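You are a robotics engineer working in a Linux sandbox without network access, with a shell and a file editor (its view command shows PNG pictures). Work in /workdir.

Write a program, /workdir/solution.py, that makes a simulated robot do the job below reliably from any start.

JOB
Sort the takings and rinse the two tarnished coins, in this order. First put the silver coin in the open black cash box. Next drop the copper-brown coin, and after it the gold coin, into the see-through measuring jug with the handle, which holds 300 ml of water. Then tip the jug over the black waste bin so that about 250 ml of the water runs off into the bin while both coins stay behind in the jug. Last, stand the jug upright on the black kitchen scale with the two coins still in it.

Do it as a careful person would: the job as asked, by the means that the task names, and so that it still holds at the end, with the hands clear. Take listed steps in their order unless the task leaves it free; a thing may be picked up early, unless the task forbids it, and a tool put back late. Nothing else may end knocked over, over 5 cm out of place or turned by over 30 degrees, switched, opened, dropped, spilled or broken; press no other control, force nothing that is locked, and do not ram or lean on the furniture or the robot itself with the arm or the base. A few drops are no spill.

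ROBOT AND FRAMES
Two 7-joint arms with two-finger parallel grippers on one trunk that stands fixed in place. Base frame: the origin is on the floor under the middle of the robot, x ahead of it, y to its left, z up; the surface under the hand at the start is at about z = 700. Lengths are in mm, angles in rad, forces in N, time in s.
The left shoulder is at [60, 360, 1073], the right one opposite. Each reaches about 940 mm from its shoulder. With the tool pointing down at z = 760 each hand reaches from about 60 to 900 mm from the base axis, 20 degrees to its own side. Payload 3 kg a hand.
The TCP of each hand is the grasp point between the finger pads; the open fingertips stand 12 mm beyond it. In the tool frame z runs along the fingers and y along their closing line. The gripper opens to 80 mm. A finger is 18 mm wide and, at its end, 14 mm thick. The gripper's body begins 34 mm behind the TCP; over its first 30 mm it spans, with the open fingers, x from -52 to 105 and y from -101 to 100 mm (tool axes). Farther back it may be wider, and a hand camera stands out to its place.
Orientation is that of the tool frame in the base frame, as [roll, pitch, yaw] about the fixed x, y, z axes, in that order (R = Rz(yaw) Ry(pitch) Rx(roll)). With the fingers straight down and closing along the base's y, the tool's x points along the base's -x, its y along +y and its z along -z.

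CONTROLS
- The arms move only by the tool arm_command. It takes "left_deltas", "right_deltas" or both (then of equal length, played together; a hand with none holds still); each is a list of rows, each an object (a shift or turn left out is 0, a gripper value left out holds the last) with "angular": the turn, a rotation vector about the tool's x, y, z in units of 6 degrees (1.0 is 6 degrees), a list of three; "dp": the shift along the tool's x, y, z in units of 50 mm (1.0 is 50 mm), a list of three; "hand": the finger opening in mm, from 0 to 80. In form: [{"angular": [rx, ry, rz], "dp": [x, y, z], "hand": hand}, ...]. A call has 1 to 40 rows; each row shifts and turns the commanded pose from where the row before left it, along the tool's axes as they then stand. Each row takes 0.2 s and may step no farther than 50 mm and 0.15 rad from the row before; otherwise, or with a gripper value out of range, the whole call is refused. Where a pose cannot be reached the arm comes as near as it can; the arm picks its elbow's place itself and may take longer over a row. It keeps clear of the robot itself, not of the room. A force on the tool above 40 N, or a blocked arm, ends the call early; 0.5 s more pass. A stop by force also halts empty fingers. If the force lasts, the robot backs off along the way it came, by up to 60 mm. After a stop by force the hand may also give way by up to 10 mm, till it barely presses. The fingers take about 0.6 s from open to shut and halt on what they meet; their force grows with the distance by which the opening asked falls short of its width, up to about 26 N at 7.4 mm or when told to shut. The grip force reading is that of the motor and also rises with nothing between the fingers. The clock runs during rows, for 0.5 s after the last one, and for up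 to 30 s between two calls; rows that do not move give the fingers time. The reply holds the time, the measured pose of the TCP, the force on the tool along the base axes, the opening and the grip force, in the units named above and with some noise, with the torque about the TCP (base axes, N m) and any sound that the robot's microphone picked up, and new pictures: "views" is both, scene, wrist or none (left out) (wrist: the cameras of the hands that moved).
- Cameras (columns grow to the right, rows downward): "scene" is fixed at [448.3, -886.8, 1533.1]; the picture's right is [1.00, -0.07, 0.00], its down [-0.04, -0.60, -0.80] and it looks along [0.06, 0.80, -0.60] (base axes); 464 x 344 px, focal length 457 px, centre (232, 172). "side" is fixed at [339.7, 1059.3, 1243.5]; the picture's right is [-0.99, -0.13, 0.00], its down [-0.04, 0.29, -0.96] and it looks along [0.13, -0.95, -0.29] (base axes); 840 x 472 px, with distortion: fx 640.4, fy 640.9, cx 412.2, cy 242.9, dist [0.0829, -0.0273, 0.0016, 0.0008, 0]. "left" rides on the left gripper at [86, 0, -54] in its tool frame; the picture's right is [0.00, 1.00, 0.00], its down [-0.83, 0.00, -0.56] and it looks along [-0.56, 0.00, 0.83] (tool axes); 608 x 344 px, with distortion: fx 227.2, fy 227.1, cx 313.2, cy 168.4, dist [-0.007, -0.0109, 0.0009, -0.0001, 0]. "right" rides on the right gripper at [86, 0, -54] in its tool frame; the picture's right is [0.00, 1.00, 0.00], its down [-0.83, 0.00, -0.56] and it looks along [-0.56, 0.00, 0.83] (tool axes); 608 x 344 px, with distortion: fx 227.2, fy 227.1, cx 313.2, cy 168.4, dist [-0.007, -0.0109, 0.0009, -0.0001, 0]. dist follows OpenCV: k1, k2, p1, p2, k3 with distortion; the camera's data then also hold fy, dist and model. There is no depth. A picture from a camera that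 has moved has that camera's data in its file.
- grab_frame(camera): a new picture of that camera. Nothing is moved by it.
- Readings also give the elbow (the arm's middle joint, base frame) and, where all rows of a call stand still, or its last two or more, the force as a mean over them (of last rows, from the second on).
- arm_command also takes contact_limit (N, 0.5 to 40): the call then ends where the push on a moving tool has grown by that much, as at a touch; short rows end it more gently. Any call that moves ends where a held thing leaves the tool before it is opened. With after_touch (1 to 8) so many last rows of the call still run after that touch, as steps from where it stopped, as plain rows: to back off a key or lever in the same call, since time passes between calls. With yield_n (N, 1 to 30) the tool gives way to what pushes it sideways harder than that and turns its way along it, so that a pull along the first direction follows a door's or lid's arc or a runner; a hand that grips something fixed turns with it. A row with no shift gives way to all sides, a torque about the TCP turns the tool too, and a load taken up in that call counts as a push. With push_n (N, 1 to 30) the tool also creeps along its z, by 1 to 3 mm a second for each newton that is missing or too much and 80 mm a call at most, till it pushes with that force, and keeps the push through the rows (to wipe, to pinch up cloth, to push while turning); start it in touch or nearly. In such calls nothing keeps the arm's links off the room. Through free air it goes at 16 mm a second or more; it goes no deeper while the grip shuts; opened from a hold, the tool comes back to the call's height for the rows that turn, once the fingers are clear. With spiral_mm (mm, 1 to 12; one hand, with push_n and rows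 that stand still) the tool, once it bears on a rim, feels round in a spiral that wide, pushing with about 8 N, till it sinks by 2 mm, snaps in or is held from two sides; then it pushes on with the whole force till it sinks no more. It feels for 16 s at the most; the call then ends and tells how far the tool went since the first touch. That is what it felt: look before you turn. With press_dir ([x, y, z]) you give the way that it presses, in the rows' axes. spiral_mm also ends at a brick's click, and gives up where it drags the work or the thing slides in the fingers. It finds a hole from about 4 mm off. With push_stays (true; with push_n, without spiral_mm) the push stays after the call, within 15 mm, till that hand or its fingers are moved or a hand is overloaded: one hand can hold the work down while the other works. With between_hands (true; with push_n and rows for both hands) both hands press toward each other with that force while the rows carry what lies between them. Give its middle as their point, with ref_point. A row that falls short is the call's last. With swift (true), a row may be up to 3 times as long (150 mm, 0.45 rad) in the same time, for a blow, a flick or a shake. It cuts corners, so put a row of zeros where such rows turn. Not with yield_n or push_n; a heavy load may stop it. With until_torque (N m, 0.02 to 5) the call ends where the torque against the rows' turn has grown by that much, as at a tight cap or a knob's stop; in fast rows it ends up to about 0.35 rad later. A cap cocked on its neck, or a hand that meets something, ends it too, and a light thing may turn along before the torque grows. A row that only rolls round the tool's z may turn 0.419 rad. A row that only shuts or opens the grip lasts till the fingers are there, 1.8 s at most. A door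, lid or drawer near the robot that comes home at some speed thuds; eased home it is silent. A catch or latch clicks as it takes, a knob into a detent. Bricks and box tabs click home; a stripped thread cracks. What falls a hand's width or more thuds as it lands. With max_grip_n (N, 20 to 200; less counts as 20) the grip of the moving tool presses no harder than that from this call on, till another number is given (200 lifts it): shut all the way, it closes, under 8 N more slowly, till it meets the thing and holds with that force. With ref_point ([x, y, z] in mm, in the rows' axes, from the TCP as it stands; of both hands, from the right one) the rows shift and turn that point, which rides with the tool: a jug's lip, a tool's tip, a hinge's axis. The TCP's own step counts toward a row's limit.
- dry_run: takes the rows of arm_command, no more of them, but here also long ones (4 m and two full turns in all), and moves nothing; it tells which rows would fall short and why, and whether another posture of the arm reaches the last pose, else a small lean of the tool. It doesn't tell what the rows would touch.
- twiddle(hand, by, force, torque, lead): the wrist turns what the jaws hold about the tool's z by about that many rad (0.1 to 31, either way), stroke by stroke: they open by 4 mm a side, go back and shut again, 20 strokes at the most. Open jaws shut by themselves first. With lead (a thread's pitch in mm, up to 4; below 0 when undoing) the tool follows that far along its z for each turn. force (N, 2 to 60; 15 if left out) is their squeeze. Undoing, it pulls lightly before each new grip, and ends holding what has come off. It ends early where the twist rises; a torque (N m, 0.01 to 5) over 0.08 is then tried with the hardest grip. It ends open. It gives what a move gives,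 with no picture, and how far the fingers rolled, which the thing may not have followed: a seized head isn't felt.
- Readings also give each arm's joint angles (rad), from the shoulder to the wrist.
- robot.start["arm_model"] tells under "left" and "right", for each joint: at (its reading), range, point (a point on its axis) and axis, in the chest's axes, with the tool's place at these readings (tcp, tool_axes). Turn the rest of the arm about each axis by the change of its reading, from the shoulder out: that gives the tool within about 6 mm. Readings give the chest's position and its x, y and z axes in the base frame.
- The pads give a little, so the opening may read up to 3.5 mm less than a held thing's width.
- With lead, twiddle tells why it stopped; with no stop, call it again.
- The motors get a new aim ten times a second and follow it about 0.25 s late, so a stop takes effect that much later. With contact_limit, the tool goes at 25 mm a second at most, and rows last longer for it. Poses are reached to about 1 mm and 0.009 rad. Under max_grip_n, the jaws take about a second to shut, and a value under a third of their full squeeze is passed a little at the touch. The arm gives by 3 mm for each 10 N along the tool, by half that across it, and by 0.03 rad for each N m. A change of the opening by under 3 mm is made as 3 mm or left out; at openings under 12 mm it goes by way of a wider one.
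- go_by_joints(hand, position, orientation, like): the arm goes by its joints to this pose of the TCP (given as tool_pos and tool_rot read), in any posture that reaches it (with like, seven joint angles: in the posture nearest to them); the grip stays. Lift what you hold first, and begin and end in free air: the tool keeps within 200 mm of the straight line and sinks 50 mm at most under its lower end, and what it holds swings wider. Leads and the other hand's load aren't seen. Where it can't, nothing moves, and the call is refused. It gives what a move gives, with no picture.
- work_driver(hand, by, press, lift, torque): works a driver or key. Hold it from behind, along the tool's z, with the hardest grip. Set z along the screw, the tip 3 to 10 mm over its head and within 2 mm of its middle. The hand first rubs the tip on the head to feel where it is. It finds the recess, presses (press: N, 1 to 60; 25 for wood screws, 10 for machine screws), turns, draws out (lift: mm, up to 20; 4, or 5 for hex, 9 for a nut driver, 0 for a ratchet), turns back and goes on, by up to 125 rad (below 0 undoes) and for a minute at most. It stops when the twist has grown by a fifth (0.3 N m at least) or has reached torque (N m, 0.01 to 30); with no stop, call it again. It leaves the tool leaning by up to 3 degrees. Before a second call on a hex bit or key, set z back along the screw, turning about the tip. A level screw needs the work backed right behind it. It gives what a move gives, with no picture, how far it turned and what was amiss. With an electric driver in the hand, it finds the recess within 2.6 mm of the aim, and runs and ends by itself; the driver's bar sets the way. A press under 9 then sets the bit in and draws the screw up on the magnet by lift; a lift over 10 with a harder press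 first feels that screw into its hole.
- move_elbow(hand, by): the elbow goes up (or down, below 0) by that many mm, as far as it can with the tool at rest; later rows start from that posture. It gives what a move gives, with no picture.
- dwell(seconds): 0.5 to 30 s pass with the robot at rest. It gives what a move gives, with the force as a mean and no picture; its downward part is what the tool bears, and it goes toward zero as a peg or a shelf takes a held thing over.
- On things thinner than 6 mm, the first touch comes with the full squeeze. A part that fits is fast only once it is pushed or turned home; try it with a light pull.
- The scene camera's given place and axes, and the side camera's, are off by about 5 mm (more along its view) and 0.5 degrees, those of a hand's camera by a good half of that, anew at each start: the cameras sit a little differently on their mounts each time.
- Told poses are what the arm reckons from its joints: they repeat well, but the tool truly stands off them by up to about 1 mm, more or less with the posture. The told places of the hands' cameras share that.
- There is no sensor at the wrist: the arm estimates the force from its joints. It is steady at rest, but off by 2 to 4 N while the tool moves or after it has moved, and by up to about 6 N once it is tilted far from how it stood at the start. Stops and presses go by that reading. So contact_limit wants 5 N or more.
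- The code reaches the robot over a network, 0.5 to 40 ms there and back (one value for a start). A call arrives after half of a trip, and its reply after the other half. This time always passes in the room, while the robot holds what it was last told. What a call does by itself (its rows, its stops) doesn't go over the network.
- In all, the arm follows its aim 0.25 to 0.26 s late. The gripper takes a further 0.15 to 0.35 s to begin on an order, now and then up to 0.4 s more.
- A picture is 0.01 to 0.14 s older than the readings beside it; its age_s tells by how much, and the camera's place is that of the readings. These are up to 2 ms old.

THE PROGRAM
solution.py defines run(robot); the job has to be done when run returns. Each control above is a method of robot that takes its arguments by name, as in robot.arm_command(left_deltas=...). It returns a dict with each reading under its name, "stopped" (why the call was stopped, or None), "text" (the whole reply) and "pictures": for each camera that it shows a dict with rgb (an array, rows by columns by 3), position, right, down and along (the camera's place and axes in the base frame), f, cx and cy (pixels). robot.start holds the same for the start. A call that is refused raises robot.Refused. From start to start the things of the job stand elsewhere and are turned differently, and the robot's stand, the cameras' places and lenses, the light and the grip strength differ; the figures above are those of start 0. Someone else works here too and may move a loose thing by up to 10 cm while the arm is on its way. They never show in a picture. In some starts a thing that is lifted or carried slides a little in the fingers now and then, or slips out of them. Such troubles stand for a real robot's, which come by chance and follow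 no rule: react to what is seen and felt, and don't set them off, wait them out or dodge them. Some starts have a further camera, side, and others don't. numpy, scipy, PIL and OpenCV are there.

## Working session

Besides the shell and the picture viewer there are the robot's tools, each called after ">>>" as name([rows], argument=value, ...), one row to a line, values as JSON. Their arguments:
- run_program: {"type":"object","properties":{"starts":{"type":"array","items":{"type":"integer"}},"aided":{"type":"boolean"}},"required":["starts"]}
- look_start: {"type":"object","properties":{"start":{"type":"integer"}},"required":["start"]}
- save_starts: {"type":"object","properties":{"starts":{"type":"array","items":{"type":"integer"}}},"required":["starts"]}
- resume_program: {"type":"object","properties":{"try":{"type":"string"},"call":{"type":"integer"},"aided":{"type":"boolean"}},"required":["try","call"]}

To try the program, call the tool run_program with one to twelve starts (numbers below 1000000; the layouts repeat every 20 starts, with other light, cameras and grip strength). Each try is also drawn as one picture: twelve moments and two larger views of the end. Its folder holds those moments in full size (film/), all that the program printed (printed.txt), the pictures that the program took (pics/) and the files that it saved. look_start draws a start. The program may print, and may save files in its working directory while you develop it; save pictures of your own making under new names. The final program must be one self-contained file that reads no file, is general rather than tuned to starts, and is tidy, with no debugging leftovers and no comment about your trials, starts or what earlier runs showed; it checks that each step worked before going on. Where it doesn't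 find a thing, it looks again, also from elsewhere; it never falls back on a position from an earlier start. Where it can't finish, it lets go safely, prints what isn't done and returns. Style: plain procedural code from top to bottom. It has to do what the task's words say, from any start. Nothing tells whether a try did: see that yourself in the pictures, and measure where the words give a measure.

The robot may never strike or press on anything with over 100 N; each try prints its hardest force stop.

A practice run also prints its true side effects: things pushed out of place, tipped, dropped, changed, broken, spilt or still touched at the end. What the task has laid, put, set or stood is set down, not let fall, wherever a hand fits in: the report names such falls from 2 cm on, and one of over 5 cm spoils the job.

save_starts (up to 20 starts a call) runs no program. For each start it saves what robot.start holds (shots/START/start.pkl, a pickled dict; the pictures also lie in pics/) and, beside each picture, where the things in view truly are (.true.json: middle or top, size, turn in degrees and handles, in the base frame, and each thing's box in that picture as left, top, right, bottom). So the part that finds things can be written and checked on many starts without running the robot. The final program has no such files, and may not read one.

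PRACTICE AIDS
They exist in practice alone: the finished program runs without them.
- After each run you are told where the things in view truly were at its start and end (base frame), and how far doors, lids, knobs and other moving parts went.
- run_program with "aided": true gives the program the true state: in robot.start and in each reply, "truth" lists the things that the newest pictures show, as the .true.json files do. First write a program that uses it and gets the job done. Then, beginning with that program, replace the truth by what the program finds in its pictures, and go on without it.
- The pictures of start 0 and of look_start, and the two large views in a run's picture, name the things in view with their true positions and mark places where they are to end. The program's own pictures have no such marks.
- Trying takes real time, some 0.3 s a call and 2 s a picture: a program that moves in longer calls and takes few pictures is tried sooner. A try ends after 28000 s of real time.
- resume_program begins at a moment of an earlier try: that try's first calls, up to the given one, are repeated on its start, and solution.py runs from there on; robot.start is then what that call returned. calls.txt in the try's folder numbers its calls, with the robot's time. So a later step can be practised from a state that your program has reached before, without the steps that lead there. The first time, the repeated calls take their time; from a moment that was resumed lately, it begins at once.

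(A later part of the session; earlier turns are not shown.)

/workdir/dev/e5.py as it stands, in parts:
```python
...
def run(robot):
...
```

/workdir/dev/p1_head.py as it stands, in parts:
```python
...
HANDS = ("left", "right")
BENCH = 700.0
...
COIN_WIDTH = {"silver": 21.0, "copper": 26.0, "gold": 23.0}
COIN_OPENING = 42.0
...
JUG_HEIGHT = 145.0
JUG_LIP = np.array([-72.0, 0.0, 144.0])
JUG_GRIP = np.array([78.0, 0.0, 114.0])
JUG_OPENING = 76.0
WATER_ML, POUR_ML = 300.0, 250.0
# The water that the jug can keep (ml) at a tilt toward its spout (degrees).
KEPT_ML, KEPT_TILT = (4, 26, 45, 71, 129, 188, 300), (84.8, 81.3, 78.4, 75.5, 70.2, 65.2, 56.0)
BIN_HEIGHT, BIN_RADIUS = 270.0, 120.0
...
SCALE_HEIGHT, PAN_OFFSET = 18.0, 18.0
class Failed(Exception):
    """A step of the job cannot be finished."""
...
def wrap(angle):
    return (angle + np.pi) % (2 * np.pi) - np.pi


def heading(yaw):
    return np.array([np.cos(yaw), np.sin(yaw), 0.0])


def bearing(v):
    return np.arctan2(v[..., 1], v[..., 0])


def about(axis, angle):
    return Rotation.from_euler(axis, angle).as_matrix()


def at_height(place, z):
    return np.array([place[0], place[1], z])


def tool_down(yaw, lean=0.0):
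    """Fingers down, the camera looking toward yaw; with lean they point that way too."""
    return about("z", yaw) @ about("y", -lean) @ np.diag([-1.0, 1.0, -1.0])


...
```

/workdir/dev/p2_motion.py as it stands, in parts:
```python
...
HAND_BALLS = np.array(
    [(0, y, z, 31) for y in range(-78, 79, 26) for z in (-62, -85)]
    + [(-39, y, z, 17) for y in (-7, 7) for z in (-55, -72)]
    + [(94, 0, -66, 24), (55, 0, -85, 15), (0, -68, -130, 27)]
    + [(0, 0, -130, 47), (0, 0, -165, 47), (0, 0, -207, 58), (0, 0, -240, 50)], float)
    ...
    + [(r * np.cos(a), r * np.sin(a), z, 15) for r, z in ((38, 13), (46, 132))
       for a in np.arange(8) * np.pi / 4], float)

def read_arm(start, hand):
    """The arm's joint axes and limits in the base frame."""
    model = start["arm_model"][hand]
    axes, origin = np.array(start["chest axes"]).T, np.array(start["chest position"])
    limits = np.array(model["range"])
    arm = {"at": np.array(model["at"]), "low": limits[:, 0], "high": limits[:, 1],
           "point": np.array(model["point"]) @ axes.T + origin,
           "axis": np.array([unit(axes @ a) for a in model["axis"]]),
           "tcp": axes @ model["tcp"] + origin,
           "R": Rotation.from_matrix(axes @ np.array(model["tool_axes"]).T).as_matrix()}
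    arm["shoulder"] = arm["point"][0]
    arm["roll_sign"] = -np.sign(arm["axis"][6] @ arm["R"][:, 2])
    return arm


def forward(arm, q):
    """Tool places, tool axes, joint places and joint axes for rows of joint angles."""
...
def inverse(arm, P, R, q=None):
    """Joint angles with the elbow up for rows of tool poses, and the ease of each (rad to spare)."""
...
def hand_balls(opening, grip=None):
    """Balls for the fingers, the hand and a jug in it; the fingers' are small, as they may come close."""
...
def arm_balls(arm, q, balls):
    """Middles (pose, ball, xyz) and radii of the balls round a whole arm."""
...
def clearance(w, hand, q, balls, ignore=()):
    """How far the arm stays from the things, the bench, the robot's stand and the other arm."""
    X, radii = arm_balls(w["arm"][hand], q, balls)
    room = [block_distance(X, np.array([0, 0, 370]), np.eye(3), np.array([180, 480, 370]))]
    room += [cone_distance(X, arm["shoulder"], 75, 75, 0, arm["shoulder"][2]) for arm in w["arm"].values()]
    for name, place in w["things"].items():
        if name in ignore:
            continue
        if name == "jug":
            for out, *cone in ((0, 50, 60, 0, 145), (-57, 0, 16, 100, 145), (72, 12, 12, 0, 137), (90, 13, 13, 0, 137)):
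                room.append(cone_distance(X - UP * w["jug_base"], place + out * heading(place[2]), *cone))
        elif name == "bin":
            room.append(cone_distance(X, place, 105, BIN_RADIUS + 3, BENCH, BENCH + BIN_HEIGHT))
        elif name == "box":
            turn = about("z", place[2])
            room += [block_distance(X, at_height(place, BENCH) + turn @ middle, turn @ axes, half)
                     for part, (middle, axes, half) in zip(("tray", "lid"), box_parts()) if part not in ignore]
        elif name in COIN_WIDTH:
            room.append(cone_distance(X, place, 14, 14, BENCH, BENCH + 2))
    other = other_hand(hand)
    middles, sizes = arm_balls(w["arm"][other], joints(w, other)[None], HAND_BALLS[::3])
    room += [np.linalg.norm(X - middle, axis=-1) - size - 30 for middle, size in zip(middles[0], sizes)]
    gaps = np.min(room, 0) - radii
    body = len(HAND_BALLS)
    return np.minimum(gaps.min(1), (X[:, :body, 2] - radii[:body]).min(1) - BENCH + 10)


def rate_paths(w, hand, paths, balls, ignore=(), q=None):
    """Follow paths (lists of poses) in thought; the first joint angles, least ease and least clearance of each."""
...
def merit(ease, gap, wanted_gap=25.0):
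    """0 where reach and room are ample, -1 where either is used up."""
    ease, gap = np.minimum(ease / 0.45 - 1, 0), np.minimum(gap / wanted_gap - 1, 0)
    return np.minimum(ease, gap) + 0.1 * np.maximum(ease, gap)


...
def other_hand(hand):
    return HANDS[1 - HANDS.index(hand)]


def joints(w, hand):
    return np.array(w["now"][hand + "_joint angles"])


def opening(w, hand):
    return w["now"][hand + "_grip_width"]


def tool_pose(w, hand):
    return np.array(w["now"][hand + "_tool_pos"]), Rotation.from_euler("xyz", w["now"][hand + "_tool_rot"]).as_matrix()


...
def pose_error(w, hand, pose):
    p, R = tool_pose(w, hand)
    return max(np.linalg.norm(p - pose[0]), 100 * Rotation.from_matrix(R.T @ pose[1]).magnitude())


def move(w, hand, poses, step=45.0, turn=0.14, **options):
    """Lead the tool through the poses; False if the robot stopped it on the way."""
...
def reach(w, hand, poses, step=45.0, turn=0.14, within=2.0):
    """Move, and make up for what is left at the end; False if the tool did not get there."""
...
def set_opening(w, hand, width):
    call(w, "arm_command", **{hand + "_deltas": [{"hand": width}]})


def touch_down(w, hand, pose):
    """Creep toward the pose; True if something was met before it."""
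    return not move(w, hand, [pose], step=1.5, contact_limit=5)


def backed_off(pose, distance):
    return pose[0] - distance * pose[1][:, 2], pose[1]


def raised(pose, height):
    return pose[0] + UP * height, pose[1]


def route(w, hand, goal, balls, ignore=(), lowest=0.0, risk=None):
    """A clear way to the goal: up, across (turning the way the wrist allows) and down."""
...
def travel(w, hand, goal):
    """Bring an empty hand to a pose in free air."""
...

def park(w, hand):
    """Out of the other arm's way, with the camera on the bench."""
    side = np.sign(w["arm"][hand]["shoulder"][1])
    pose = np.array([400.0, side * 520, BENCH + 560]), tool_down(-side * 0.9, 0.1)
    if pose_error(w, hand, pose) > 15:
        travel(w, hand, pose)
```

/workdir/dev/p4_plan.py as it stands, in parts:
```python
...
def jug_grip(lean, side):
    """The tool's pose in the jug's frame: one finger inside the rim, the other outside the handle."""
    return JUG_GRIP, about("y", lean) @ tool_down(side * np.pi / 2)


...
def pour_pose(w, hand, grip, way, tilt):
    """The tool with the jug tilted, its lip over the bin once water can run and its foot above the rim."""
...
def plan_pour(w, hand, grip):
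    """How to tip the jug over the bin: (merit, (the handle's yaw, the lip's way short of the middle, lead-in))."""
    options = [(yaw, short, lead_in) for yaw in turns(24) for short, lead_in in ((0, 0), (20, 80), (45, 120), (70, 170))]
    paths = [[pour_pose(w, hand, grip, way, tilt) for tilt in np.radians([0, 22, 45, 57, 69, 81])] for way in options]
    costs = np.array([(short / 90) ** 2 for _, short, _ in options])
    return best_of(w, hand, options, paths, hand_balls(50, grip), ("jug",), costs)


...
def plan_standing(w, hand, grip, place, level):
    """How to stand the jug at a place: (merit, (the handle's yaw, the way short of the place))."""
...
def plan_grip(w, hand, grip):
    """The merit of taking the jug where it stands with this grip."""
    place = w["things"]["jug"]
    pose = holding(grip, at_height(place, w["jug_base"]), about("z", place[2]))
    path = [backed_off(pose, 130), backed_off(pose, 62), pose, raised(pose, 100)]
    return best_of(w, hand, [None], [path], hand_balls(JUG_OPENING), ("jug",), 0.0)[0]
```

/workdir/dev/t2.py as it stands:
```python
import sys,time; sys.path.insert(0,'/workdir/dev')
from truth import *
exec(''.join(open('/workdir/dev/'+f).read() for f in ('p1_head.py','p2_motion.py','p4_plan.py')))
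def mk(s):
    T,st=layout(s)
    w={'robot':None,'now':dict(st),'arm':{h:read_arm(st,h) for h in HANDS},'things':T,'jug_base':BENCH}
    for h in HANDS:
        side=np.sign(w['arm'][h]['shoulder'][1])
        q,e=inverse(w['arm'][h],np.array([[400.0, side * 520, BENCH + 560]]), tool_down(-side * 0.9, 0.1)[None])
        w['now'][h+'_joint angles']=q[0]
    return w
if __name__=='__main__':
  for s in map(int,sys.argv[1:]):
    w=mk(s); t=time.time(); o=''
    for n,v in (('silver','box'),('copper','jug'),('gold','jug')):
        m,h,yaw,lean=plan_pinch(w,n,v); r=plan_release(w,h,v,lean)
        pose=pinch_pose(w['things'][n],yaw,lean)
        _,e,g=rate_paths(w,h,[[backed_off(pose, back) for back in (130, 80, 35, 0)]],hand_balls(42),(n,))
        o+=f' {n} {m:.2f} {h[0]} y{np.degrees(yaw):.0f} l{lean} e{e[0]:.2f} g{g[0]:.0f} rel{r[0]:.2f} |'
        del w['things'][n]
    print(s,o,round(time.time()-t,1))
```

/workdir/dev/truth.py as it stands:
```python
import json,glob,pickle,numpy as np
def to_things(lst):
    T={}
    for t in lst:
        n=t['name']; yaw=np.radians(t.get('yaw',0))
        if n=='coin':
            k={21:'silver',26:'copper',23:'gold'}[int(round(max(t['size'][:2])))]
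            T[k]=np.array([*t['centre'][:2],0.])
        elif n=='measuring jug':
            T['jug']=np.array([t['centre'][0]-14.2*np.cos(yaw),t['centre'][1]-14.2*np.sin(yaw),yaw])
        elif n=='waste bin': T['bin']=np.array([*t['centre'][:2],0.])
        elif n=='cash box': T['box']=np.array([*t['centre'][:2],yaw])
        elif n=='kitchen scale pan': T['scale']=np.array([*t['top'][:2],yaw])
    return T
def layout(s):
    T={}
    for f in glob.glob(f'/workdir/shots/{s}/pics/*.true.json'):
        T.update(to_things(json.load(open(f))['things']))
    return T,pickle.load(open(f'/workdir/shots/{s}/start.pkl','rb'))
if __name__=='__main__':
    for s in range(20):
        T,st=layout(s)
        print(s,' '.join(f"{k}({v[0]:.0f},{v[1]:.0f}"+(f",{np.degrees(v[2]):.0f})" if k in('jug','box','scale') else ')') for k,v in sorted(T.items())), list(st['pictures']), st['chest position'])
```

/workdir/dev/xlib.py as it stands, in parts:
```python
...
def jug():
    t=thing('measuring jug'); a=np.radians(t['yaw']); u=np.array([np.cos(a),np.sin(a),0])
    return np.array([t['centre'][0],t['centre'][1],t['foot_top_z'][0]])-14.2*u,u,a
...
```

```bash
cd /workdir/dev; cat > t5.py <<'E'
from t2 import *
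for s in map(int,sys.argv[1:]):
    w=mk(s); t=time.time(); rows=[]
    for n in COIN_WIDTH: del w['things'][n]
    for h in HANDS:
        for lean in (-0.09,0,0.09,0.17,0.26):
            for side in (1,-1):
                g=jug_grip(lean,side); a=plan_grip(w,h,g); b=plan_pour(w,h,g); c=plan_standing(w,h,g,w['things']['scale'],718)
                _,e,gp=rate_paths(w,h,[[pour_pose(w,h,g,b[1],t) for t in np.radians([0, 22, 45, 57, 69, 81])]],hand_balls(50,g),('jug',))
                print(s,'%s l%.2f s%d grip %.2f pour %.2f yaw%.0f sh%d e%.2f g%.0f scale %.2f yaw%.0f sh%d'%(h[0],lean,side,a,b[0],np.degrees(b[1][0]),b[1][1],e[0],gp[0],c[0],np.degrees(c[1][0]),c[1][1]))
E
python3 t5.py 2 16 13
```

```text
2 l l-0.09 s1 grip 0.00 pour -0.61 yaw330 sh70 e0.54 g25 scale -2.31 yaw160 sh8
2 l l-0.09 s-1 grip 0.00 pour -0.61 yaw30 sh70 e0.54 g25 scale -2.31 yaw160 sh8
2 l l0.00 s1 grip 0.00 pour -0.66 yaw330 sh70 e0.42 g25 scale -1.80 yaw160 sh16
2 l l0.00 s-1 grip 0.00 pour -0.66 yaw30 sh70 e0.43 g25 scale -1.80 yaw160 sh16
2 l l0.09 s1 grip 0.00 pour -1.06 yaw315 sh70 e0.25 g25 scale -0.41 yaw160 sh16
2 l l0.09 s-1 grip 0.00 pour -1.05 yaw60 sh70 e0.25 g25 scale -0.42 yaw160 sh16
2 l l0.17 s1 grip 0.00 pour -1.63 yaw300 sh70 e-0.01 g25 scale -0.07 yaw150 sh8
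2 l l0.17 s-1 grip 0.00 pour -1.63 yaw300 sh70 e-0.01 g25 scale -0.07 yaw150 sh8
2 l l0.26 s1 grip 0.00 pour -2.19 yaw270 sh70 e-0.26 g25 scale 0.00 yaw140 sh0
2 l l0.26 s-1 grip 0.00 pour -2.19 yaw270 sh70 e-0.26 g25 scale 0.00 yaw140 sh0
2 r l-0.09 s1 grip 0.00 pour -8.24 yaw330 sh70 e-2.99 g73 scale -2.33 yaw200 sh8
2 r l-0.09 s-1 grip -0.28 pour -8.22 yaw330 sh70 e-2.98 g74 scale -2.33 yaw200 sh8
2 r l0.00 s1 grip 0.00 pour -8.28 yaw315 sh70 e-3.00 g117 scale -1.82 yaw200 sh16
2 r l0.00 s-1 grip -0.44 pour -8.27 yaw315 sh70 e-3.00 g116 scale -1.82 yaw200 sh16
2 r l0.09 s1 grip 0.00 pour -8.31 yaw315 sh70 e-3.02 g117 scale -0.45 yaw200 sh16
2 r l0.09 s-1 grip -0.57 pour -8.30 yaw315 sh70 e-3.01 g117 scale -0.44 yaw200 sh16
2 r l0.17 s1 grip 0.00 pour -8.34 yaw315 sh70 e-3.03 g117 scale -0.07 yaw200 sh8
2 r l0.17 s-1 grip -0.66 pour -8.34 yaw315 sh70 e-3.03 g117 scale -0.07 yaw200 sh8
2 r l0.26 s1 grip 0.00 pour -8.32 yaw135 sh70 e-3.02 g123 scale 0.00 yaw200 sh0
2 r l0.26 s-1 grip -0.73 pour -8.31 yaw135 sh70 e-3.02 g123 scale 0.00 yaw190 sh0
16 l l-0.09 s1 grip -1.05 pour -0.61 yaw330 sh70 e0.53 g25 scale -2.93 yaw150 sh8
16 l l-0.09 s-1 grip 0.00 pour -0.61 yaw30 sh70 e0.53 g25 scale -2.93 yaw150 sh8
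16 l l0.00 s1 grip -1.29 pour -0.70 yaw315 sh70 e0.41 g25 scale -2.48 yaw150 sh8
16 l l0.00 s-1 grip 0.00 pour -0.70 yaw30 sh70 e0.41 g25 scale -2.48 yaw150 sh8
16 l l0.09 s1 grip -1.52 pour -1.12 yaw300 sh70 e0.22 g25 scale -2.12 yaw150 sh8
16 l l0.09 s-1 grip 0.00 pour -1.12 yaw45 sh70 e0.22 g25 scale -2.12 yaw150 sh8
16 l l0.17 s1 grip -1.73 pour -1.64 yaw285 sh70 e-0.01 g25 scale -1.29 yaw150 sh16
16 l l0.17 s-1 grip 0.00 pour -1.64 yaw75 sh70 e-0.01 g25 scale -1.28 yaw150 sh16
16 l l0.26 s1 grip -2.11 pour -2.23 yaw90 sh70 e-0.28 g25 scale -0.41 yaw150 sh16
16 l l0.26 s-1 grip -1.51 pour -2.22 yaw90 sh70 e-0.28 g25 scale -0.41 yaw150 sh16
16 r l-0.09 s1 grip -1.05 pour -7.16 yaw330 sh70 e-2.50 g31 scale -1.30 yaw200 sh16
16 r l-0.09 s-1 grip -0.14 pour -7.13 yaw330 sh70 e-2.49 g32 scale -1.30 yaw200 sh16
16 r l0.00 s1 grip -1.29 pour -7.26 yaw315 sh70 e-2.54 g69 scale -0.23 yaw200 sh8
16 r l0.00 s-1 grip -0.31 pour -7.24 yaw315 sh70 e-2.54 g69 scale -0.23 yaw200 sh8
16 r l0.09 s1 grip -1.52 pour -7.32 yaw315 sh70 e-2.57 g70 scale 0.00 yaw200 sh0
16 r l0.09 s-1 grip -0.44 pour -7.30 yaw315 sh70 e-2.56 g70 scale 0.00 yaw190 sh0
16 r l0.17 s1 grip -1.73 pour -7.38 yaw315 sh70 e-2.60 g71 scale -0.09 yaw190 sh0
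16 r l0.17 s-1 grip -0.54 pour -7.37 yaw315 sh70 e-2.59 g71 scale 0.00 yaw170 sh0
16 r l0.26 s1 grip -1.96 pour -7.45 yaw315 sh70 e-2.63 g72 scale -0.06 yaw190 sh0
16 r l0.26 s-1 grip -0.64 pour -7.45 yaw315 sh70 e-2.63 g72 scale 0.00 yaw160 sh0
13 l l-0.09 s1 grip -0.27 pour -0.00 yaw315 sh0 e0.54 g25 scale 0.00 yaw130 sh0
13 l l-0.09 s-1 grip -0.28 pour -0.00 yaw30 sh0 e0.54 g25 scale 0.00 yaw130 sh0
13 l l0.00 s1 grip -1.55 pour -0.00 yaw330 sh0 e0.48 g25 scale 0.00 yaw110 sh0
13 l l0.00 s-1 grip -1.55 pour -0.00 yaw15 sh0 e0.45 g25 scale 0.00 yaw110 sh0
13 l l0.09 s1 grip -2.09 pour -0.00 yaw330 sh0 e0.50 g25 scale 0.00 yaw160 sh0
13 l l0.09 s-1 grip -2.09 pour -0.00 yaw15 sh0 e0.48 g25 scale -0.01 yaw160 sh0
13 l l0.17 s1 grip -2.51 pour -0.00 yaw330 sh0 e0.47 g25 scale 0.00 yaw180 sh0
13 l l0.17 s-1 grip -2.52 pour -0.00 yaw30 sh0 e0.59 g25 scale -0.21 yaw170 sh0
13 l l0.26 s1 grip -3.00 pour -0.00 yaw330 sh0 e0.49 g25 scale 0.00 yaw180 sh0
13 l l0.26 s-1 grip -3.00 pour -0.00 yaw15 sh0 e0.46 g25 scale -0.21 yaw220 sh0
13 r l-0.09 s1 grip 0.00 pour -0.61 yaw15 sh70 e0.57 g25 scale -0.39 yaw210 sh16
13 r l-0.09 s-1 grip 0.00 pour -0.61 yaw90 sh70 e0.57 g25 scale -0.39 yaw210 sh16
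13 r l0.00 s1 grip 0.00 pour -0.61 yaw15 sh70 e0.46 g25 scale 0.00 yaw210 sh0
13 r l0.00 s-1 grip 0.00 pour -0.61 yaw90 sh70 e0.46 g25 scale 0.00 yaw190 sh0
13 r l0.09 s1 grip 0.00 pour -0.93 yaw0 sh70 e0.30 g25 scale 0.00 yaw210 sh0
13 r l0.09 s-1 grip 0.00 pour -0.93 yaw105 sh70 e0.30 g25 scale 0.00 yaw170 sh0
13 r l0.17 s1 grip 0.00 pour -1.45 yaw135 sh70 e0.07 g25 scale 0.00 yaw200 sh0
13 r l0.17 s-1 grip 0.00 pour -1.46 yaw135 sh70 e0.07 g25 scale 0.00 yaw170 sh0
13 r l0.26 s1 grip 0.00 pour -1.67 yaw150 sh70 e-0.03 g25 scale 0.00 yaw200 sh0
13 r l0.26 s-1 grip -0.31 pour -1.68 yaw150 sh70 e-0.03 g25 scale 0.00 yaw160 sh0
```

```bash
cd /workdir; df -h . | tail -1; python3 - <<'E'
s=open('dev/p2_motion.py').read()
s=s.replace('''    other = other_hand(hand)
    middles, sizes = arm_balls(w["arm"][other], joints(w, other)[None], HAND_BALLS[::3])
''','''    other = w["arm"][other_hand(hand)]
    middles, sizes = arm_balls(other, other["parked"], HAND_BALLS[::3])
''')
s=s.replace("the robot's stand and the other arm.","the robot's stand and the other, parked arm.")
s=s.replace('''    arm["roll_sign"] = -np.sign(arm["axis"][6] @ arm["R"][:, 2])
''','''    arm["roll_sign"] = -np.sign(arm["axis"][6] @ arm["R"][:, 2])
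    side = np.sign(arm["shoulder"][1])
    arm["rest"] = np.array([400.0, side * 520, BENCH + 560]), tool_down(-side * 0.9, 0.1)
    arm["parked"] = inverse(arm, arm["rest"][0][None], arm["rest"][1][None])[0]
''')
s=s[:s.index('def park(')]+'''def park(w, hand):
    """Out of the other arm's way, with the camera on the bench."""
    if pose_error(w, hand, w["arm"][hand]["rest"]) > 15:
        travel(w, hand, w["arm"][hand]["rest"])


'''
open('dev/p2_motion.py','w').write(s)
E
cat > dev/p4_plan.py <<'E'
# ---------------------------------------------------------------- planning

def toward_shoulder(w, hand, place):
    return heading(bearing(w["arm"][hand]["shoulder"] - place))


def merits(w, hand, paths, balls, ignore, wanted_gap=25.0):
    return merit(*rate_paths(w, hand, paths, balls, ignore)[1:], wanted_gap)


def best_of(options, values):
    return values.max(), options[np.argmax(values)]


def pinch_pose(place, yaw, lean):
    """The fingertips on the bench at both sides of a coin, which lies by their lowest edge if they lean."""
    slant = abs(lean)
    ahead = 12 * np.sin(slant) - 9 * np.cos(slant) + np.interp(slant, [0, 0.1, 0.17, 0.35], [9, 4.5, 2, 0.3])
    depth = 12 * np.cos(slant) + 9 * np.sin(slant)
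    return at_height(place, BENCH + depth) - np.sign(lean) * ahead * heading(yaw), tool_down(yaw, lean)


def release_pose(w, vessel, spot, yaw, lean):
    """The tool with a coin on the floor of the cash box or in the mouth of the jug."""
    place = w["things"][vessel]
    pose = pinch_pose(place + about("z", place[2]) @ [*spot, 0], yaw, lean)
    return raised(pose, 2 if vessel == "box" else JUG_HEIGHT - 24)


def plan_release(w, hand, vessel, held_lean):
    """Where and how to let go of a coin: (merit, (spot, yaw, lean))."""
    if vessel == "box":
        along = w["things"]["box"][2]
        spots = [(x, y) for x in (0, -35, 35, -70, 70) for y in (0, -20, -38)]
        options = [(spot, along + yaw, held_lean) for spot in spots for yaw in turns(12)]
        costs = [np.hypot(*spot) / 300 + 0.1 * abs(np.cos(yaw - along)) for spot, yaw, _ in options]
    else:
        options = [((0, 0), yaw, lean) for yaw in turns(24) for lean in (0, 0.2, -0.2)]
        costs = [abs(lean) for _, _, lean in options]
    poses = [release_pose(w, vessel, *option) for option in options]
    paths = [[raised(pose, 110), raised(pose, 50), pose] for pose in poses]
    ignore = ("tray",) if vessel == "box" else ("jug",)
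    return best_of(options, merits(w, hand, paths, hand_balls(34), ignore) - costs)


def plan_pinch(w, name, vessel):
    """The hand, yaw and lean with the most room for taking a coin to its vessel."""
    options = [(yaw, lean) for yaw in turns(48) for lean in (0, 0.1, -0.1, 0.17, -0.17, 0.26, -0.26, 0.38, -0.38)]
    poses = [pinch_pose(w["things"][name], *option) for option in options]
    paths = [[backed_off(pose, back) for back in (130, 80, 35, 0)] for pose in poses]
    costs = [1.6 * abs(lean) for _, lean in options]
    plans = []
    for hand in HANDS:
        value, (yaw, lean) = best_of(options, merits(w, hand, paths, hand_balls(COIN_OPENING), (name,), 18.0) - costs)
        plans.append((value + 0.5 * plan_release(w, hand, vessel, lean)[0], hand, yaw, lean))
    return max(plans)


def holding(grip, base, turn):
    """The tool's pose that puts the jug's base and axes there; a grip is the tool's pose in the jug's frame."""
    return base + turn @ grip[0], turn @ grip[1]


def pour_pose(w, hand, grip, way, tilt):
    """The tool with the jug tilted: its foot above the bin's rim, its lip over the bin once water can run."""
    yaw, short = way
    turn = about("z", yaw) @ about("y", -tilt)
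    short *= 1 + 2.6 * max(0.0, 1 - tilt / np.radians(45))
    height = BENCH + BIN_HEIGHT + 29 + max(0.0, -(turn @ ([-50, 0, 0] - JUG_LIP))[2])
    lip = at_height(w["things"]["bin"], height) + short * toward_shoulder(w, hand, w["things"]["bin"])
    return holding(grip, lip + 10 * heading(yaw) - turn @ JUG_LIP, turn)


def plan_pour(w, hand, grip):
    """How to tip the jug over the bin: (merit, (the handle's yaw, the stream's way short of the middle))."""
    options = [(yaw, short) for yaw in turns(24) for short in (0, 20, 40, 55, 68, 80)]
    paths = [[pour_pose(w, hand, grip, way, tilt) for tilt in np.radians([0, 22, 45, 57, 69, 80])] for way in options]
    costs = [(short / 100) ** 2 for _, short in options]
    return best_of(options, merits(w, hand, paths, hand_balls(50, grip), ("jug",), 20.0) - costs)


def standing_merits(w, hand, grip, stands):
    """The merit of taking or leaving the jug at each (base, yaw)."""
    poses = [holding(grip, base, about("z", yaw)) for base, yaw in stands]
    paths = [[raised(pose, 70), pose, backed_off(pose, 70)] for pose in poses]
    return merits(w, hand, paths, hand_balls(JUG_OPENING), ("jug",))


def plan_weighing(w, hand, grip):
    """How to stand the jug on the scale: (merit, (base, yaw))."""
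    pan = at_height(w["things"]["scale"], BENCH + SCALE_HEIGHT)
    stands = [(pan + short * toward_shoulder(w, hand, pan), yaw) for yaw in turns(36) for short in (0, 8, 16)]
    costs = [(np.linalg.norm(base - pan) / 30) ** 2 for base, _ in stands]
    return best_of(stands, standing_merits(w, hand, grip, stands) - costs)


def plan_grips(w, to_pour):
    """Each way to hold the jug, one finger inside the rim and one outside the handle, with its merit for the rest."""
    plans = []
    for hand in HANDS:
        for lean in (0, 0.09, 0.17, 0.24):
            for side in (1, -1):
                grip = JUG_GRIP, about("y", lean) @ tool_down(side * np.pi / 2)
                value = plan_weighing(w, hand, grip)[0]
                if to_pour:
                    value = max(value, -REGRIP_COST) + plan_pour(w, hand, grip)[0]
                plans.append((value - 1.5 * lean, hand, grip))
    return sorted(plans, key=lambda plan: -plan[0])


def plan_restand(w, held, wanted):
    """How to stand the jug back on the bench so that another grip can take it: (merit, (base, yaw))."""
    stands = [(at_height(w["things"]["jug"], BENCH), yaw) for yaw in turns(36)]
    return best_of(stands, standing_merits(w, *held, stands) + standing_merits(w, *wanted, stands))


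E
python3 - <<'E'
s=open('/workdir/dev/p1_head.py').read()
s=s.replace('''def about(axis''','''def turns(count):
    return np.arange(count) * 2 * np.pi / count


def about(axis''')
s=s.replace('''JUG_OPENING = 76.0
''','''JUG_OPENING = 76.0
REGRIP_COST = 0.55
''')
open('/workdir/dev/p1_head.py','w').write(s)
s=open('/workdir/dev/p2_motion.py').read()
s=s.replace("for a in np.arange(8) * np.pi / 4]","for a in turns(8)]")
open('/workdir/dev/p2_motion.py','w').write(s)
E
cat > dev/t4.py <<'E'
from t2 import *
for s in map(int,sys.argv[1:]):
    w=mk(s); t=time.time()
    for n in COIN_WIDTH: del w['things'][n]
    P=plan_grips(w,True); j=w['things']['jug']
    R=[(v+standing_merits(w,h,g,[(at_height(j,BENCH),j[2])])[0],v,h,g) for v,h,g in P]
    r=max(R,key=lambda r:r[0]); h,g=r[2:]; b=plan_pour(w,h,g); c=plan_weighing(w,h,g)
    _,e,gp=rate_paths(w,h,[[pour_pose(w,h,g,b[1],t) for t in np.radians([0, 22, 45, 57, 69, 80])]],hand_balls(50,g),('jug',))
    print(s,'best %.2f (free %.2f) %s lean%.2f pour %.2f yaw%.0f sh%d e%.2f g%.0f scale %.2f'%(r[0],P[0][0],h,np.arcsin(-g[1][0,2]),b[0],np.degrees(b[1][0]),b[1][1],e[0],gp[0],c[0]),round(time.time()-t,1))
E
cd dev; python3 t4.py $(seq 0 19)
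```

```text
/dev/vda        252G  1.6G   80G   2% /
0 best 0.00 (free 0.00) left lean-0.00 pour 0.00 yaw105 sh0 e0.48 g25 scale 0.00 4.2
1 best -0.11 (free -0.11) left lean-0.00 pour -0.04 yaw75 sh20 e0.47 g25 scale -0.07 4.1
2 best -1.19 (free -1.19) left lean-0.00 pour -0.64 yaw300 sh80 e0.45 g27 scale -1.80 3.8
3 best -0.30 (free -0.30) left lean-0.00 pour -0.30 yaw45 sh55 e0.52 g27 scale 0.00 2.9
4 best -0.30 (free -0.30) left lean-0.00 pour -0.30 yaw285 sh55 e0.51 g27 scale 0.00 2.9
5 best -0.11 (free -0.11) left lean-0.00 pour -0.04 yaw270 sh20 e0.50 g25 scale -0.07 2.8
6 best 0.00 (free 0.00) left lean-0.00 pour 0.00 yaw105 sh0 e0.58 g25 scale 0.00 2.8
7 best -0.11 (free -0.11) left lean-0.00 pour -0.04 yaw75 sh20 e0.47 g25 scale -0.07 4.0
8 best 0.00 (free 0.00) left lean-0.00 pour 0.00 yaw105 sh0 e0.48 g25 scale 0.00 4.1
9 best -0.11 (free -0.11) left lean-0.00 pour -0.04 yaw75 sh20 e0.47 g25 scale -0.07 3.1
10 best -0.66 (free 0.00) left lean-0.00 pour 0.00 yaw105 sh0 e0.48 g25 scale 0.00 4.3
11 best -0.11 (free -0.11) left lean-0.00 pour -0.04 yaw270 sh20 e0.50 g25 scale -0.07 4.3
12 best -0.30 (free -0.30) left lean-0.00 pour -0.30 yaw285 sh55 e0.51 g27 scale 0.00 4.3
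13 best -0.64 (free 0.00) right lean-0.00 pour -0.64 yaw0 sh80 e0.49 g27 scale 0.00 4.5
14 best 0.00 (free 0.00) left lean-0.00 pour 0.00 yaw105 sh0 e0.58 g25 scale 0.00 4.4
15 best -0.51 (free -0.51) left lean0.09 pour -0.30 yaw285 sh55 e0.46 g27 scale -0.07 4.4
16 best -1.21 (free -1.21) left lean-0.00 pour -0.66 yaw45 sh80 e0.44 g27 scale -2.48 3.0
17 best -1.19 (free -1.19) left lean-0.00 pour -0.64 yaw45 sh80 e0.45 g27 scale -1.80 3.3
18 best -0.38 (free 0.00) left lean-0.00 pour 0.00 yaw105 sh0 e0.48 g25 scale 0.00 3.1
19 best -0.30 (free -0.30) left lean-0.00 pour -0.30 yaw285 sh55 e0.51 g27 scale 0.00 3.3
```

```bash
cd /workdir; sed -i 's/1 - tilt \/ np.radians(45))/1 - tilt \/ np.radians(50))/; s/np.radians(\[0, 22, 45, 57, 69, 80\])/np.radians([0, 25, 50, 60, 70, 80])/; s/short \*= 1 + 2.6/short *= 1 + 3.0/' dev/p4_plan.py dev/t4.py
cat > dev/p5_job.py <<'E'
# ---------------------------------------------------------------- the coins

def holds_coin(w, hand, name):
    return -4.0 < opening(w, hand) - COIN_WIDTH[name] < 0.4


def pick_up_coin(w, name, vessel):
    """Pinch the coin by its edge and lift it; (hand, lean), or None if it is to be tried afresh."""
    _, hand, yaw, lean = plan_pinch(w, name, vessel)
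    park(w, other_hand(hand))
    set_opening(w, hand, COIN_OPENING)
    pose = pinch_pose(w["things"][name], yaw, lean)
    if not travel(w, hand, backed_off(pose, 130)):
        return None
    if check_place(w, hand, "jug") > 8 and np.linalg.norm(w["things"]["jug"][:2] - pose[0][:2]) < 260:
        return None
    for back, leeway in ((130, 15), (28, 8)):
        if not reach(w, hand, [backed_off(pose, back)], step=25) or check_place(w, hand, name) > leeway:
            move(w, hand, [backed_off(pose, 130)], step=25)
            return None
        pose = pinch_pose(w["things"][name], yaw, lean)
    reach(w, hand, [backed_off(pose, 7)], step=8, within=0.7)
    if touch_down(w, hand, raised(pose, -7)) and tool_pose(w, hand)[0][2] < pose[0][2] + 1.5:
        set_opening(w, hand, 0)
        if holds_coin(w, hand, name):
            move(w, hand, [backed_off(pose, 12)], step=4)
        if holds_coin(w, hand, name):
            w["coin"] = hand, name
            move(w, hand, [backed_off(pose, 90)], step=15)
            return hand, lean
        set_opening(w, hand, COIN_OPENING)
    move(w, hand, [backed_off(pose, 130)], step=25)
    return None


def fall_risk(w, name, vessel):
    """A cost for ways on which a coin that slipped would be lost: off the bench, or in the wrong vessel."""
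    bench = cv2.convexHull(np.float32([place[:2] for place in w["things"].values()]))
    traps = [(w["things"][trap][:2], radius) for trap, radius in (("jug", 85), ("bin", 150)) if trap != vessel]

    def risk(points):
        off = [max(0, -cv2.pointPolygonTest(bench, (p[0], p[1]), True)) for p in points]
        over = [np.any(np.linalg.norm(points[:, :2] - middle, axis=1) < radius) for middle, radius in traps]
        return np.mean(off) / 150 + 0.4 * sum(over)
    return risk


def deliver_coin(w, hand, name, vessel, lean):
    """Lay the held coin in the cash box or drop it into the jug; False if it left the fingers before."""
    for _ in range(TRIES):
        way = plan_release(w, hand, vessel, lean)[1]
        path = route(w, hand, raised(release_pose(w, vessel, *way), 110), hand_balls(25), (name,), BENCH + 80,
                     fall_risk(w, name, vessel))
        if path is None:
            raise Failed(f"there is no clear way to the {vessel}")
        arrived = reach(w, hand, path, step=30)
        if not holds_coin(w, hand, name):
            return False
        if not arrived or check_place(w, hand, vessel) > 15:
            continue
        pose = release_pose(w, vessel, *way)
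        arrived = reach(w, hand, [raised(pose, 50)], step=20)
        if arrived and check_place(w, hand, vessel) < 8:
            pose = release_pose(w, vessel, *way)
            if vessel == "box":
                arrived = reach(w, hand, [raised(pose, 18)], step=12) and touch_down(w, hand, raised(pose, -8))
                arrived = arrived and tool_pose(w, hand)[0][2] < pose[0][2] + 14
            else:
                arrived = reach(w, hand, [pose], step=12)
        else:
            arrived = False
        held = holds_coin(w, hand, name)
        if arrived and held:
            set_opening(w, hand, COIN_WIDTH[name] + 11)
            call(w, "dwell", seconds=0.5)
        move(w, hand, [raised(pose, 110)], step=20)
        if arrived or not held:
            return held
    raise Failed(f"the {name} coin could not be brought to the {vessel}")


def move_coin(w, name, vessel):
    for _ in range(2 * TRIES):
        taken = pick_up_coin(w, name, vessel)
        if taken is None:
            continue
        hand, lean = taken
        released = deliver_coin(w, hand, name, vessel, lean)
        w["coin"] = None
        if coin_arrived(w, hand, name, vessel, released):
            del w["things"][name]
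            return
    raise Failed(f"the {name} coin could not be picked up")


# ---------------------------------------------------------------- the jug

def holds_jug(w, hand):
    return 40 < opening(w, hand) < 60


def jug_frame(w):
    """The base and axes of the jug in the hand."""
    hand, (p, R) = w["held"]
    tcp, axes = tool_pose(w, hand)
    return tcp - axes @ R.T @ p, axes @ R.T


def take_jug(w, hand, grip):
    """Grip the jug where it stands and lift it; False if it is to be tried afresh."""
    def grip_pose():
        return holding(grip, at_height(w["things"]["jug"], BENCH), about("z", w["things"]["jug"][2]))

    park(w, other_hand(hand))
    set_opening(w, hand, JUG_OPENING)
    pose = grip_pose()
    if not travel(w, hand, backed_off(pose, 130)):
        return False
    for back, leeway in ((130, 15), (62, 8)):
        if not reach(w, hand, [backed_off(pose, back)], step=25) or check_place(w, hand, "jug") > leeway:
            return False
        pose = grip_pose()
    reach(w, hand, [backed_off(pose, 58)], step=10, within=1.0)
    if move(w, hand, [pose], step=5, contact_limit=8) and pose_error(w, hand, pose) < 5:
        set_opening(w, hand, 0)
        if holds_jug(w, hand):
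            move(w, hand, [raised(pose, 12)], step=3)
        if holds_jug(w, hand):
            w["held"] = hand, grip
            move(w, hand, [raised(pose, 70)], step=10)
            return check_grip(w)
        set_opening(w, hand, JUG_OPENING)
    move(w, hand, [backed_off(pose, 130)], step=15)
    return False


def carry_jug(w, goal):
    hand, grip = w["held"]
    path = route(w, hand, goal, hand_balls(50, grip), ("jug",), BENCH + JUG_GRIP[2] + 100)
    if path is None:
        raise Failed("there is no clear way for the jug")
    arrived = reach(w, hand, path, step=25, turn=0.09, within=4)
    if not check_grip(w):
        raise Failed("the jug slipped out of the fingers")
    return arrived


def stand_jug(w, base, yaw):
    """Lower the jug from above this place till it stands, let go and draw the fingers out."""
    hand, grip = w["held"]
    pose = holding(grip, base, about("z", yaw))
    reach(w, hand, [raised(pose, 14)], step=12, turn=0.05)
    if not touch_down(w, hand, raised(pose, -10)) or tool_pose(w, hand)[0][2] > pose[0][2] + 9:
        move(w, hand, [raised(pose, 70)], step=12)
        return False
    for width in (opening(w, hand) + 6, JUG_OPENING):
        set_opening(w, hand, width)
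    w["held"] = None
    w["things"]["jug"], w["jug_base"] = np.array([base[0], base[1], yaw]), base[2]
    move(w, hand, [backed_off(pose, 62), raised(backed_off(pose, 70), 60)], step=12)
    return True


def restand_jug(w, wanted):
    """Stand the held jug back on the bench, turned to suit the grip wanted next."""
    base, yaw = plan_restand(w, w["held"], wanted)[1]
    for _ in range(TRIES):
        if carry_jug(w, raised(holding(w["held"][1], base, about("z", yaw)), 70)) and stand_jug(w, base, yaw):
            return
    raise Failed("the jug could not be stood back on the bench")


def get_jug(w, to_pour):
    """End with the jug in a grip that suits what is left to do, by way of another grip if need be."""
    for _ in range(2 * TRIES):
        plans = plan_grips(w, to_pour)
        if w["held"]:
            restand_jug(w, plans[0][1:])
        stand = [(at_height(w["things"]["jug"], BENCH), w["things"]["jug"][2])]
        taking = np.array([standing_merits(w, hand, grip, stand)[0] for _, hand, grip in plans])
        totals = taking + [value for value, _, _ in plans]
        if totals.max() < plans[0][0] + taking.max() - 2 * REGRIP_COST:
            take_jug(w, *plans[np.argmax(taking)][1:])
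        elif take_jug(w, *plans[np.argmax(totals)][1:]):
            return
    raise Failed("the jug could not be picked up")


def jug_tilt(w):
    return np.arcsin(jug_frame(w)[1][2, 0])


def tip_jug(w, way, tilt, turn):
    """Turn the jug about its lip to this tilt."""
    hand, grip = w["held"]
    tilts = np.linspace(jug_tilt(w), tilt, 12)[1:]
    return reach(w, hand, [pour_pose(w, hand, grip, way, t) for t in tilts], step=20, turn=turn, within=1.0)


def pour_off(w):
    get_jug(w, to_pour=True)
    hand = w["held"][0]
    for _ in range(TRIES):
        way = plan_pour(w, *w["held"])[1]
        if carry_jug(w, pour_pose(w, *w["held"], way, 0.0)) and check_place(w, hand, "bin") < 15:
            if tip_jug(w, way, np.radians(46), 0.05) and check_grip(w) and check_place(w, hand, "bin") < 15:
                break
            tip_jug(w, way, 0.0, 0.07)
    else:
        raise Failed("the jug could not be brought over the bin")
    final = np.radians(np.interp(WATER_ML - POUR_ML, KEPT_ML, KEPT_TILT))
    for tilt in (np.radians(62), np.radians(72), final):
        if not (tip_jug(w, way, tilt, 0.015) and check_grip(w)):
            break
    if w["held"] and jug_tilt(w) < final - 0.015:
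        tip_jug(w, way, final, 0.015)
    call(w, "dwell", seconds=5)
    if not w["held"]:
        raise Failed("the jug slipped out of the fingers")
    poured = WATER_ML - np.interp(-np.degrees(jug_tilt(w)), -np.array(KEPT_TILT), KEPT_ML)
    tip_jug(w, way, np.radians(50), 0.04)
    tip_jug(w, way, 0.0, 0.07)
    if abs(poured - POUR_ML) > 30:
        raise Failed(f"about {poured:.0f} ml ran off")


def weigh_jug(w):
    for _ in range(TRIES):
        if not w["held"] or plan_weighing(w, *w["held"])[0] < -2 * REGRIP_COST:
            get_jug(w, to_pour=False)
        hand = w["held"][0]
        base, yaw = plan_weighing(w, *w["held"])[1]
        pan = w["things"]["scale"].copy()
        if not carry_jug(w, raised(holding(w["held"][1], base, about("z", yaw)), 70)):
            continue
        if check_place(w, hand, "scale") < 15 and stand_jug(w, base + at_height(w["things"]["scale"] - pan, 0), yaw):
            check_place(w, hand, "jug")
            if np.linalg.norm(w["things"]["jug"][:2] - w["things"]["scale"][:2]) < 30:
                return
            raise Failed("the jug does not stand on the middle of the scale")
    raise Failed("the jug could not be stood on the scale")


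# ---------------------------------------------------------------- the job

def let_go_safely(w):
    """Set what is held down where it was taken."""
    if w["held"]:
        restand_jug(w, w["held"])
    if w["coin"] and holds_coin(w, *w["coin"]):
        hand, name = w["coin"]
        _, _, yaw, lean = plan_pinch(w, name, "jug")
        pose = pinch_pose(w["things"][name], yaw, lean)
        if travel(w, hand, backed_off(pose, 130)) and reach(w, hand, [backed_off(pose, 12)], step=20):
            touch_down(w, hand, raised(pose, -7))
            set_opening(w, hand, COIN_OPENING)
            move(w, hand, [backed_off(pose, 130)], step=25)


def run(robot):
    w = {"robot": robot, "now": dict(robot.start), "arm": {hand: read_arm(robot.start, hand) for hand in HANDS},
         "things": {}, "jug_base": BENCH, "held": None, "coin": None}
    steps = [("finding the things", survey, ()),
             ("the silver coin into the cash box", move_coin, ("silver", "box")),
             ("the copper coin into the jug", move_coin, ("copper", "jug")),
             ("the gold coin into the jug", move_coin, ("gold", "jug")),
             ("pouring the water off", pour_off, ()),
             ("the jug onto the scale", weigh_jug, ())]
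    try:
        while steps:
            _, step, arguments = steps[0]
            step(w, *arguments)
            print("Done:", steps.pop(0)[0])
    except (Failed, robot.Refused) as reason:
        print(f"Stopped, as {reason}. Not done:", "; ".join(name for name, _, _ in steps))
        try:
            let_go_safely(w)
        except (Failed, robot.Refused) as reason:
            print(f"What is held could not be set down, as {reason}.")
    if not w["held"]:
        for hand in sorted(HANDS, key=lambda hand: -pose_error(w, hand, w["arm"][hand]["rest"])):
            park(w, hand)
E
sed -i 's/^TRAVEL_HEIGHT = .*/&\nTRIES = 4/' dev/p1_head.py
cat > dev/hook_log.py <<'E'


# ======================= DEV LOGGING
import pickle
DEV = {'truth': {}, 'raw': {}, 'log': [], 'txt': open('trace.txt', 'w'), 'n': 0}
def T(*a):
    print(*a, file=DEV['txt'], flush=True)
def note_truth(reply, w):
    tr = reply.get('truth')
    if not tr: return
    tr = tr['things'] if isinstance(tr, dict) else tr
    for t in tr:
        n = t['name']; yaw = np.radians(t.get('yaw', 0)); k = None
        if n == 'coin':
            k = {21: 'silver', 26: 'copper', 23: 'gold'}[int(round(max(t['size'][:2])))]; v = np.array([*t['centre'][:2], 0.])
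        elif n == 'measuring jug':
            k = 'jug'; v = np.array([t['centre'][0] - 14.2 * np.cos(yaw), t['centre'][1] - 14.2 * np.sin(yaw), yaw])
        elif n == 'waste bin': k = 'bin'; v = np.array([*t['centre'][:2], 0.])
        elif n == 'cash box': k = 'box'; v = np.array([*t['centre'][:2], yaw])
        elif n == 'kitchen scale pan': k = 'scale'; v = np.array([*t['top'][:2], yaw])
        if k:
            old = DEV['truth'].get(k)
            if old is not None and np.linalg.norm(old[:2] - v[:2]) > 2.5:
                T('   TRUTH', k, 'moved', np.round(old[:2]), '->', np.round(v[:2]), t.get('centre'), t.get('yaw'), t.get('tilt'))
            DEV['truth'][k] = v; DEV['raw'][k] = dict(t, when=w['now']['time_s'])
_call = call
def call(w, control, **arguments):
    reply = _call(w, control, **arguments)
    note_truth(reply, w); DEV['n'] += 1
    if control != 'grab_frame':
        import inspect
        who = '<'.join(f.function for f in inspect.stack(0)[1:5])
        h = arguments.get('hand') or next((k[:-7] for k in arguments if k.endswith('_deltas')), None)
        n = w['now']
        if h: T(DEV['n'], n['time_s'], who, h, len(arguments.get(h + '_deltas', [])), n[h + '_tool_pos'], n[h + '_tool_rot'], 'F', n[h + '_ft_force'], 'w', n[h + '_grip_width'], 'q', np.round(n[h + '_joint angles'], 2).tolist(), reply['stopped'] or '', [l for l in reply['text'].split('\n') if 'sound' in l.lower()] or '')
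    return reply
def log_look(w, tag, hand, name, pictures, result=None):
    pics = {c: dict(p, rgb=cv2.imencode('.png', p['rgb'])[1]) for c, p in pictures.items()}
    now = {k: v for k, v in w['now'].items() if k not in ('pictures', 'text', 'truth')}
    state = {k: v for k, v in w.items() if k not in ('robot', 'now')}
    with open('looks.pkl', 'ab') as f:
        pickle.dump(dict(tag=tag, hand=hand, name=name, pictures=pics, now=now, state=state, truth=DEV['truth'], raw=DEV['raw'], result=result), f)
E
cat > dev/hook_truth.py <<'E'


# ======================= DEV TRUTH STUBS
def grab(w, cameras):
    return {c: call(w, 'grab_frame', camera=c)['pictures'][c] for c in cameras}
def survey(w):
    note_truth(w['robot'].start, w)
    log_look(w, 'start', None, None, w['robot'].start['pictures'])
    park(w, 'right')
    for hand, poses in (('left', [(420, 120, 1200, 0.1, -0.25), (660, 260, 1190, -0.1, -0.2)]), ('right', [(400, -220, 1200, -0.1, -0.25), (640, -150, 1160, 0.0, -0.25)])):
        for x, y, z, yaw, lean in poses:
            travel(w, hand, (np.array([x, y, z], float), tool_down(yaw, lean)))
            log_look(w, 'survey', hand, None, grab(w, [hand]))
        park(w, hand)
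    log_look(w, 'parked', None, None, grab(w, ['scene', 'left', 'right']))
    w['things'] = {k: v.copy() for k, v in DEV['truth'].items()}
def check_place(w, hand, name):
    pics = grab(w, [hand] if name in COIN_WIDTH else [hand, 'scene', other_hand(hand)])
    log_look(w, 'check', hand, name, pics)
    old = w['things'][name]; new = DEV['truth'][name].copy(); w['things'][name] = new
    d = np.linalg.norm(new[:2] - old[:2]) + (0 if name in COIN_WIDTH else 80 * abs(wrap(new[2] - old[2])))
    T('  check', name, round(d, 1))
    return d
def check_grip(w):
    hand = w['held'][0]
    log_look(w, 'grip', hand, 'jug', grab(w, [hand]))
    base, axes = jug_frame(w); t = DEV['raw']['jug']
    T('  grip: expected centre', np.round(base + axes @ [14.2, 0, 72.5]), 'yaw %.0f tilt %.1f' % (np.degrees(bearing(axes[:, 0])), np.degrees(np.arccos(min(1, axes[2, 2])))), 'true', t['centre'], t['yaw'], t['tilt'])
    if not holds_jug(w, hand): w['held'] = None
    return w['held'] is not None
def coin_arrived(w, hand, name, vessel, released):
    log_look(w, 'arrived', hand, name, grab(w, [hand, 'scene']))
    t = DEV['raw'][name]; T('  arrived', name, released, t['centre'], t['tilt'], t['when'])
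    if released: return True
    w['things'][name] = DEV['truth'][name].copy()
    return False
E
cat > dev/build.sh <<'E'
#!/bin/bash
cd /workdir/dev
case $1 in
 truth) cat p1_head.py p2_motion.py p4_plan.py p5_job.py hook_log.py hook_truth.py > ../solution.py;;
 log) cat p1_head.py p2_motion.py p3_sight.py p4_plan.py p5_job.py hook_log.py hook_sight.py > ../solution.py;;
 final) cat p1_head.py p2_motion.py p3_sight.py p4_plan.py p5_job.py > ../solution.py;;
esac
python3 -m py_compile ../solution.py && wc -l ../solution.py
E
chmod +x dev/build.sh; dev/build.sh truth
```

```text
844 ../solution.py
```

>>> run_program(starts=[0], aided=true)

```text
start 0: the program ran to its end; ended at 200 s after 149 calls; force stops 0; side effects: none; picture: runs/008_start0/film.png
truly, at the start (base frame, mm): coin middle [390.0, -129.0, 701.0], turned -98.0 degrees; cash box middle [773.0, -312.0, 726.0], turned -177.0 degrees; coin middle [405.0, -250.0, 701.0], turned -90.0 degrees; measuring jug middle [520.0, -50.0, 772.0], turned 130.0 degrees; coin middle [405.0, 150.0, 701.0], turned -90.0 degrees; waste bin middle [510.0, 350.0, 835.0], turned -90.0 degrees; kitchen scale pan top [778.0, 80.0, 718.0], turned -90.0 degrees
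truly, at the end (base frame, mm): coin middle [773.0, -310.0, 705.0], turned 137.0 degrees; cash box middle [773.0, -312.0, 727.0], turned -177.0 degrees; coin middle [498.0, -67.0, 705.0], turned -130.0 degrees; measuring jug middle [540.0, -46.0, 772.0], turned 50.0 degrees; coin middle [512.0, -87.0, 705.0], turned 71.0 degrees; waste bin middle [510.0, 350.0, 835.0], turned -90.0 degrees; kitchen scale pan top [778.0, 80.0, 718.0], turned -90.0 degrees
truly, parts that move: cash box key turns from 0 (shut) to 90 (open) degrees: 0 at the start, 0 to 0 on the way, 0 at the end; cupboard door turns from 0 (shut) to 110 (open) degrees: 0 at the start, 0 to 0 on the way, 0 at the end; cash box lid turns from 0 (shut) to 105 (open) degrees: 105 at the start, 105 to 105 on the way, 105 at the end; glass cleaner trigger turns from 0 (shut) to 20 (open) degrees: -0 at the start, -0 to -0 on the way, -0 at the end; kitchen scale tare button slides from 0 (shut) to 2 (open) mm: -0 at the start, -0 to -0 on the way, -0 at the end; mailer lid turns from 0 (shut) to 125 (open) degrees: -0 at the start, -0 to -0 on the way, -0 at the end; equals key slides from 0 (shut) to 2 (open) mm: -0 at the start, -0 to -0 on the way, -0 at the end; plus key slides from 0 (shut) to 2 (open) mm: -0 at the start, -0 to -0 on the way, -0 at the end
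Done: finding the things
Done: the silver coin into the cash box
Done: the copper coin into the jug
Done: the gold coin into the jug
Done: pouring the water off
Stopped, as there is no clear way for the jug. Not done: the jug onto the scale
```

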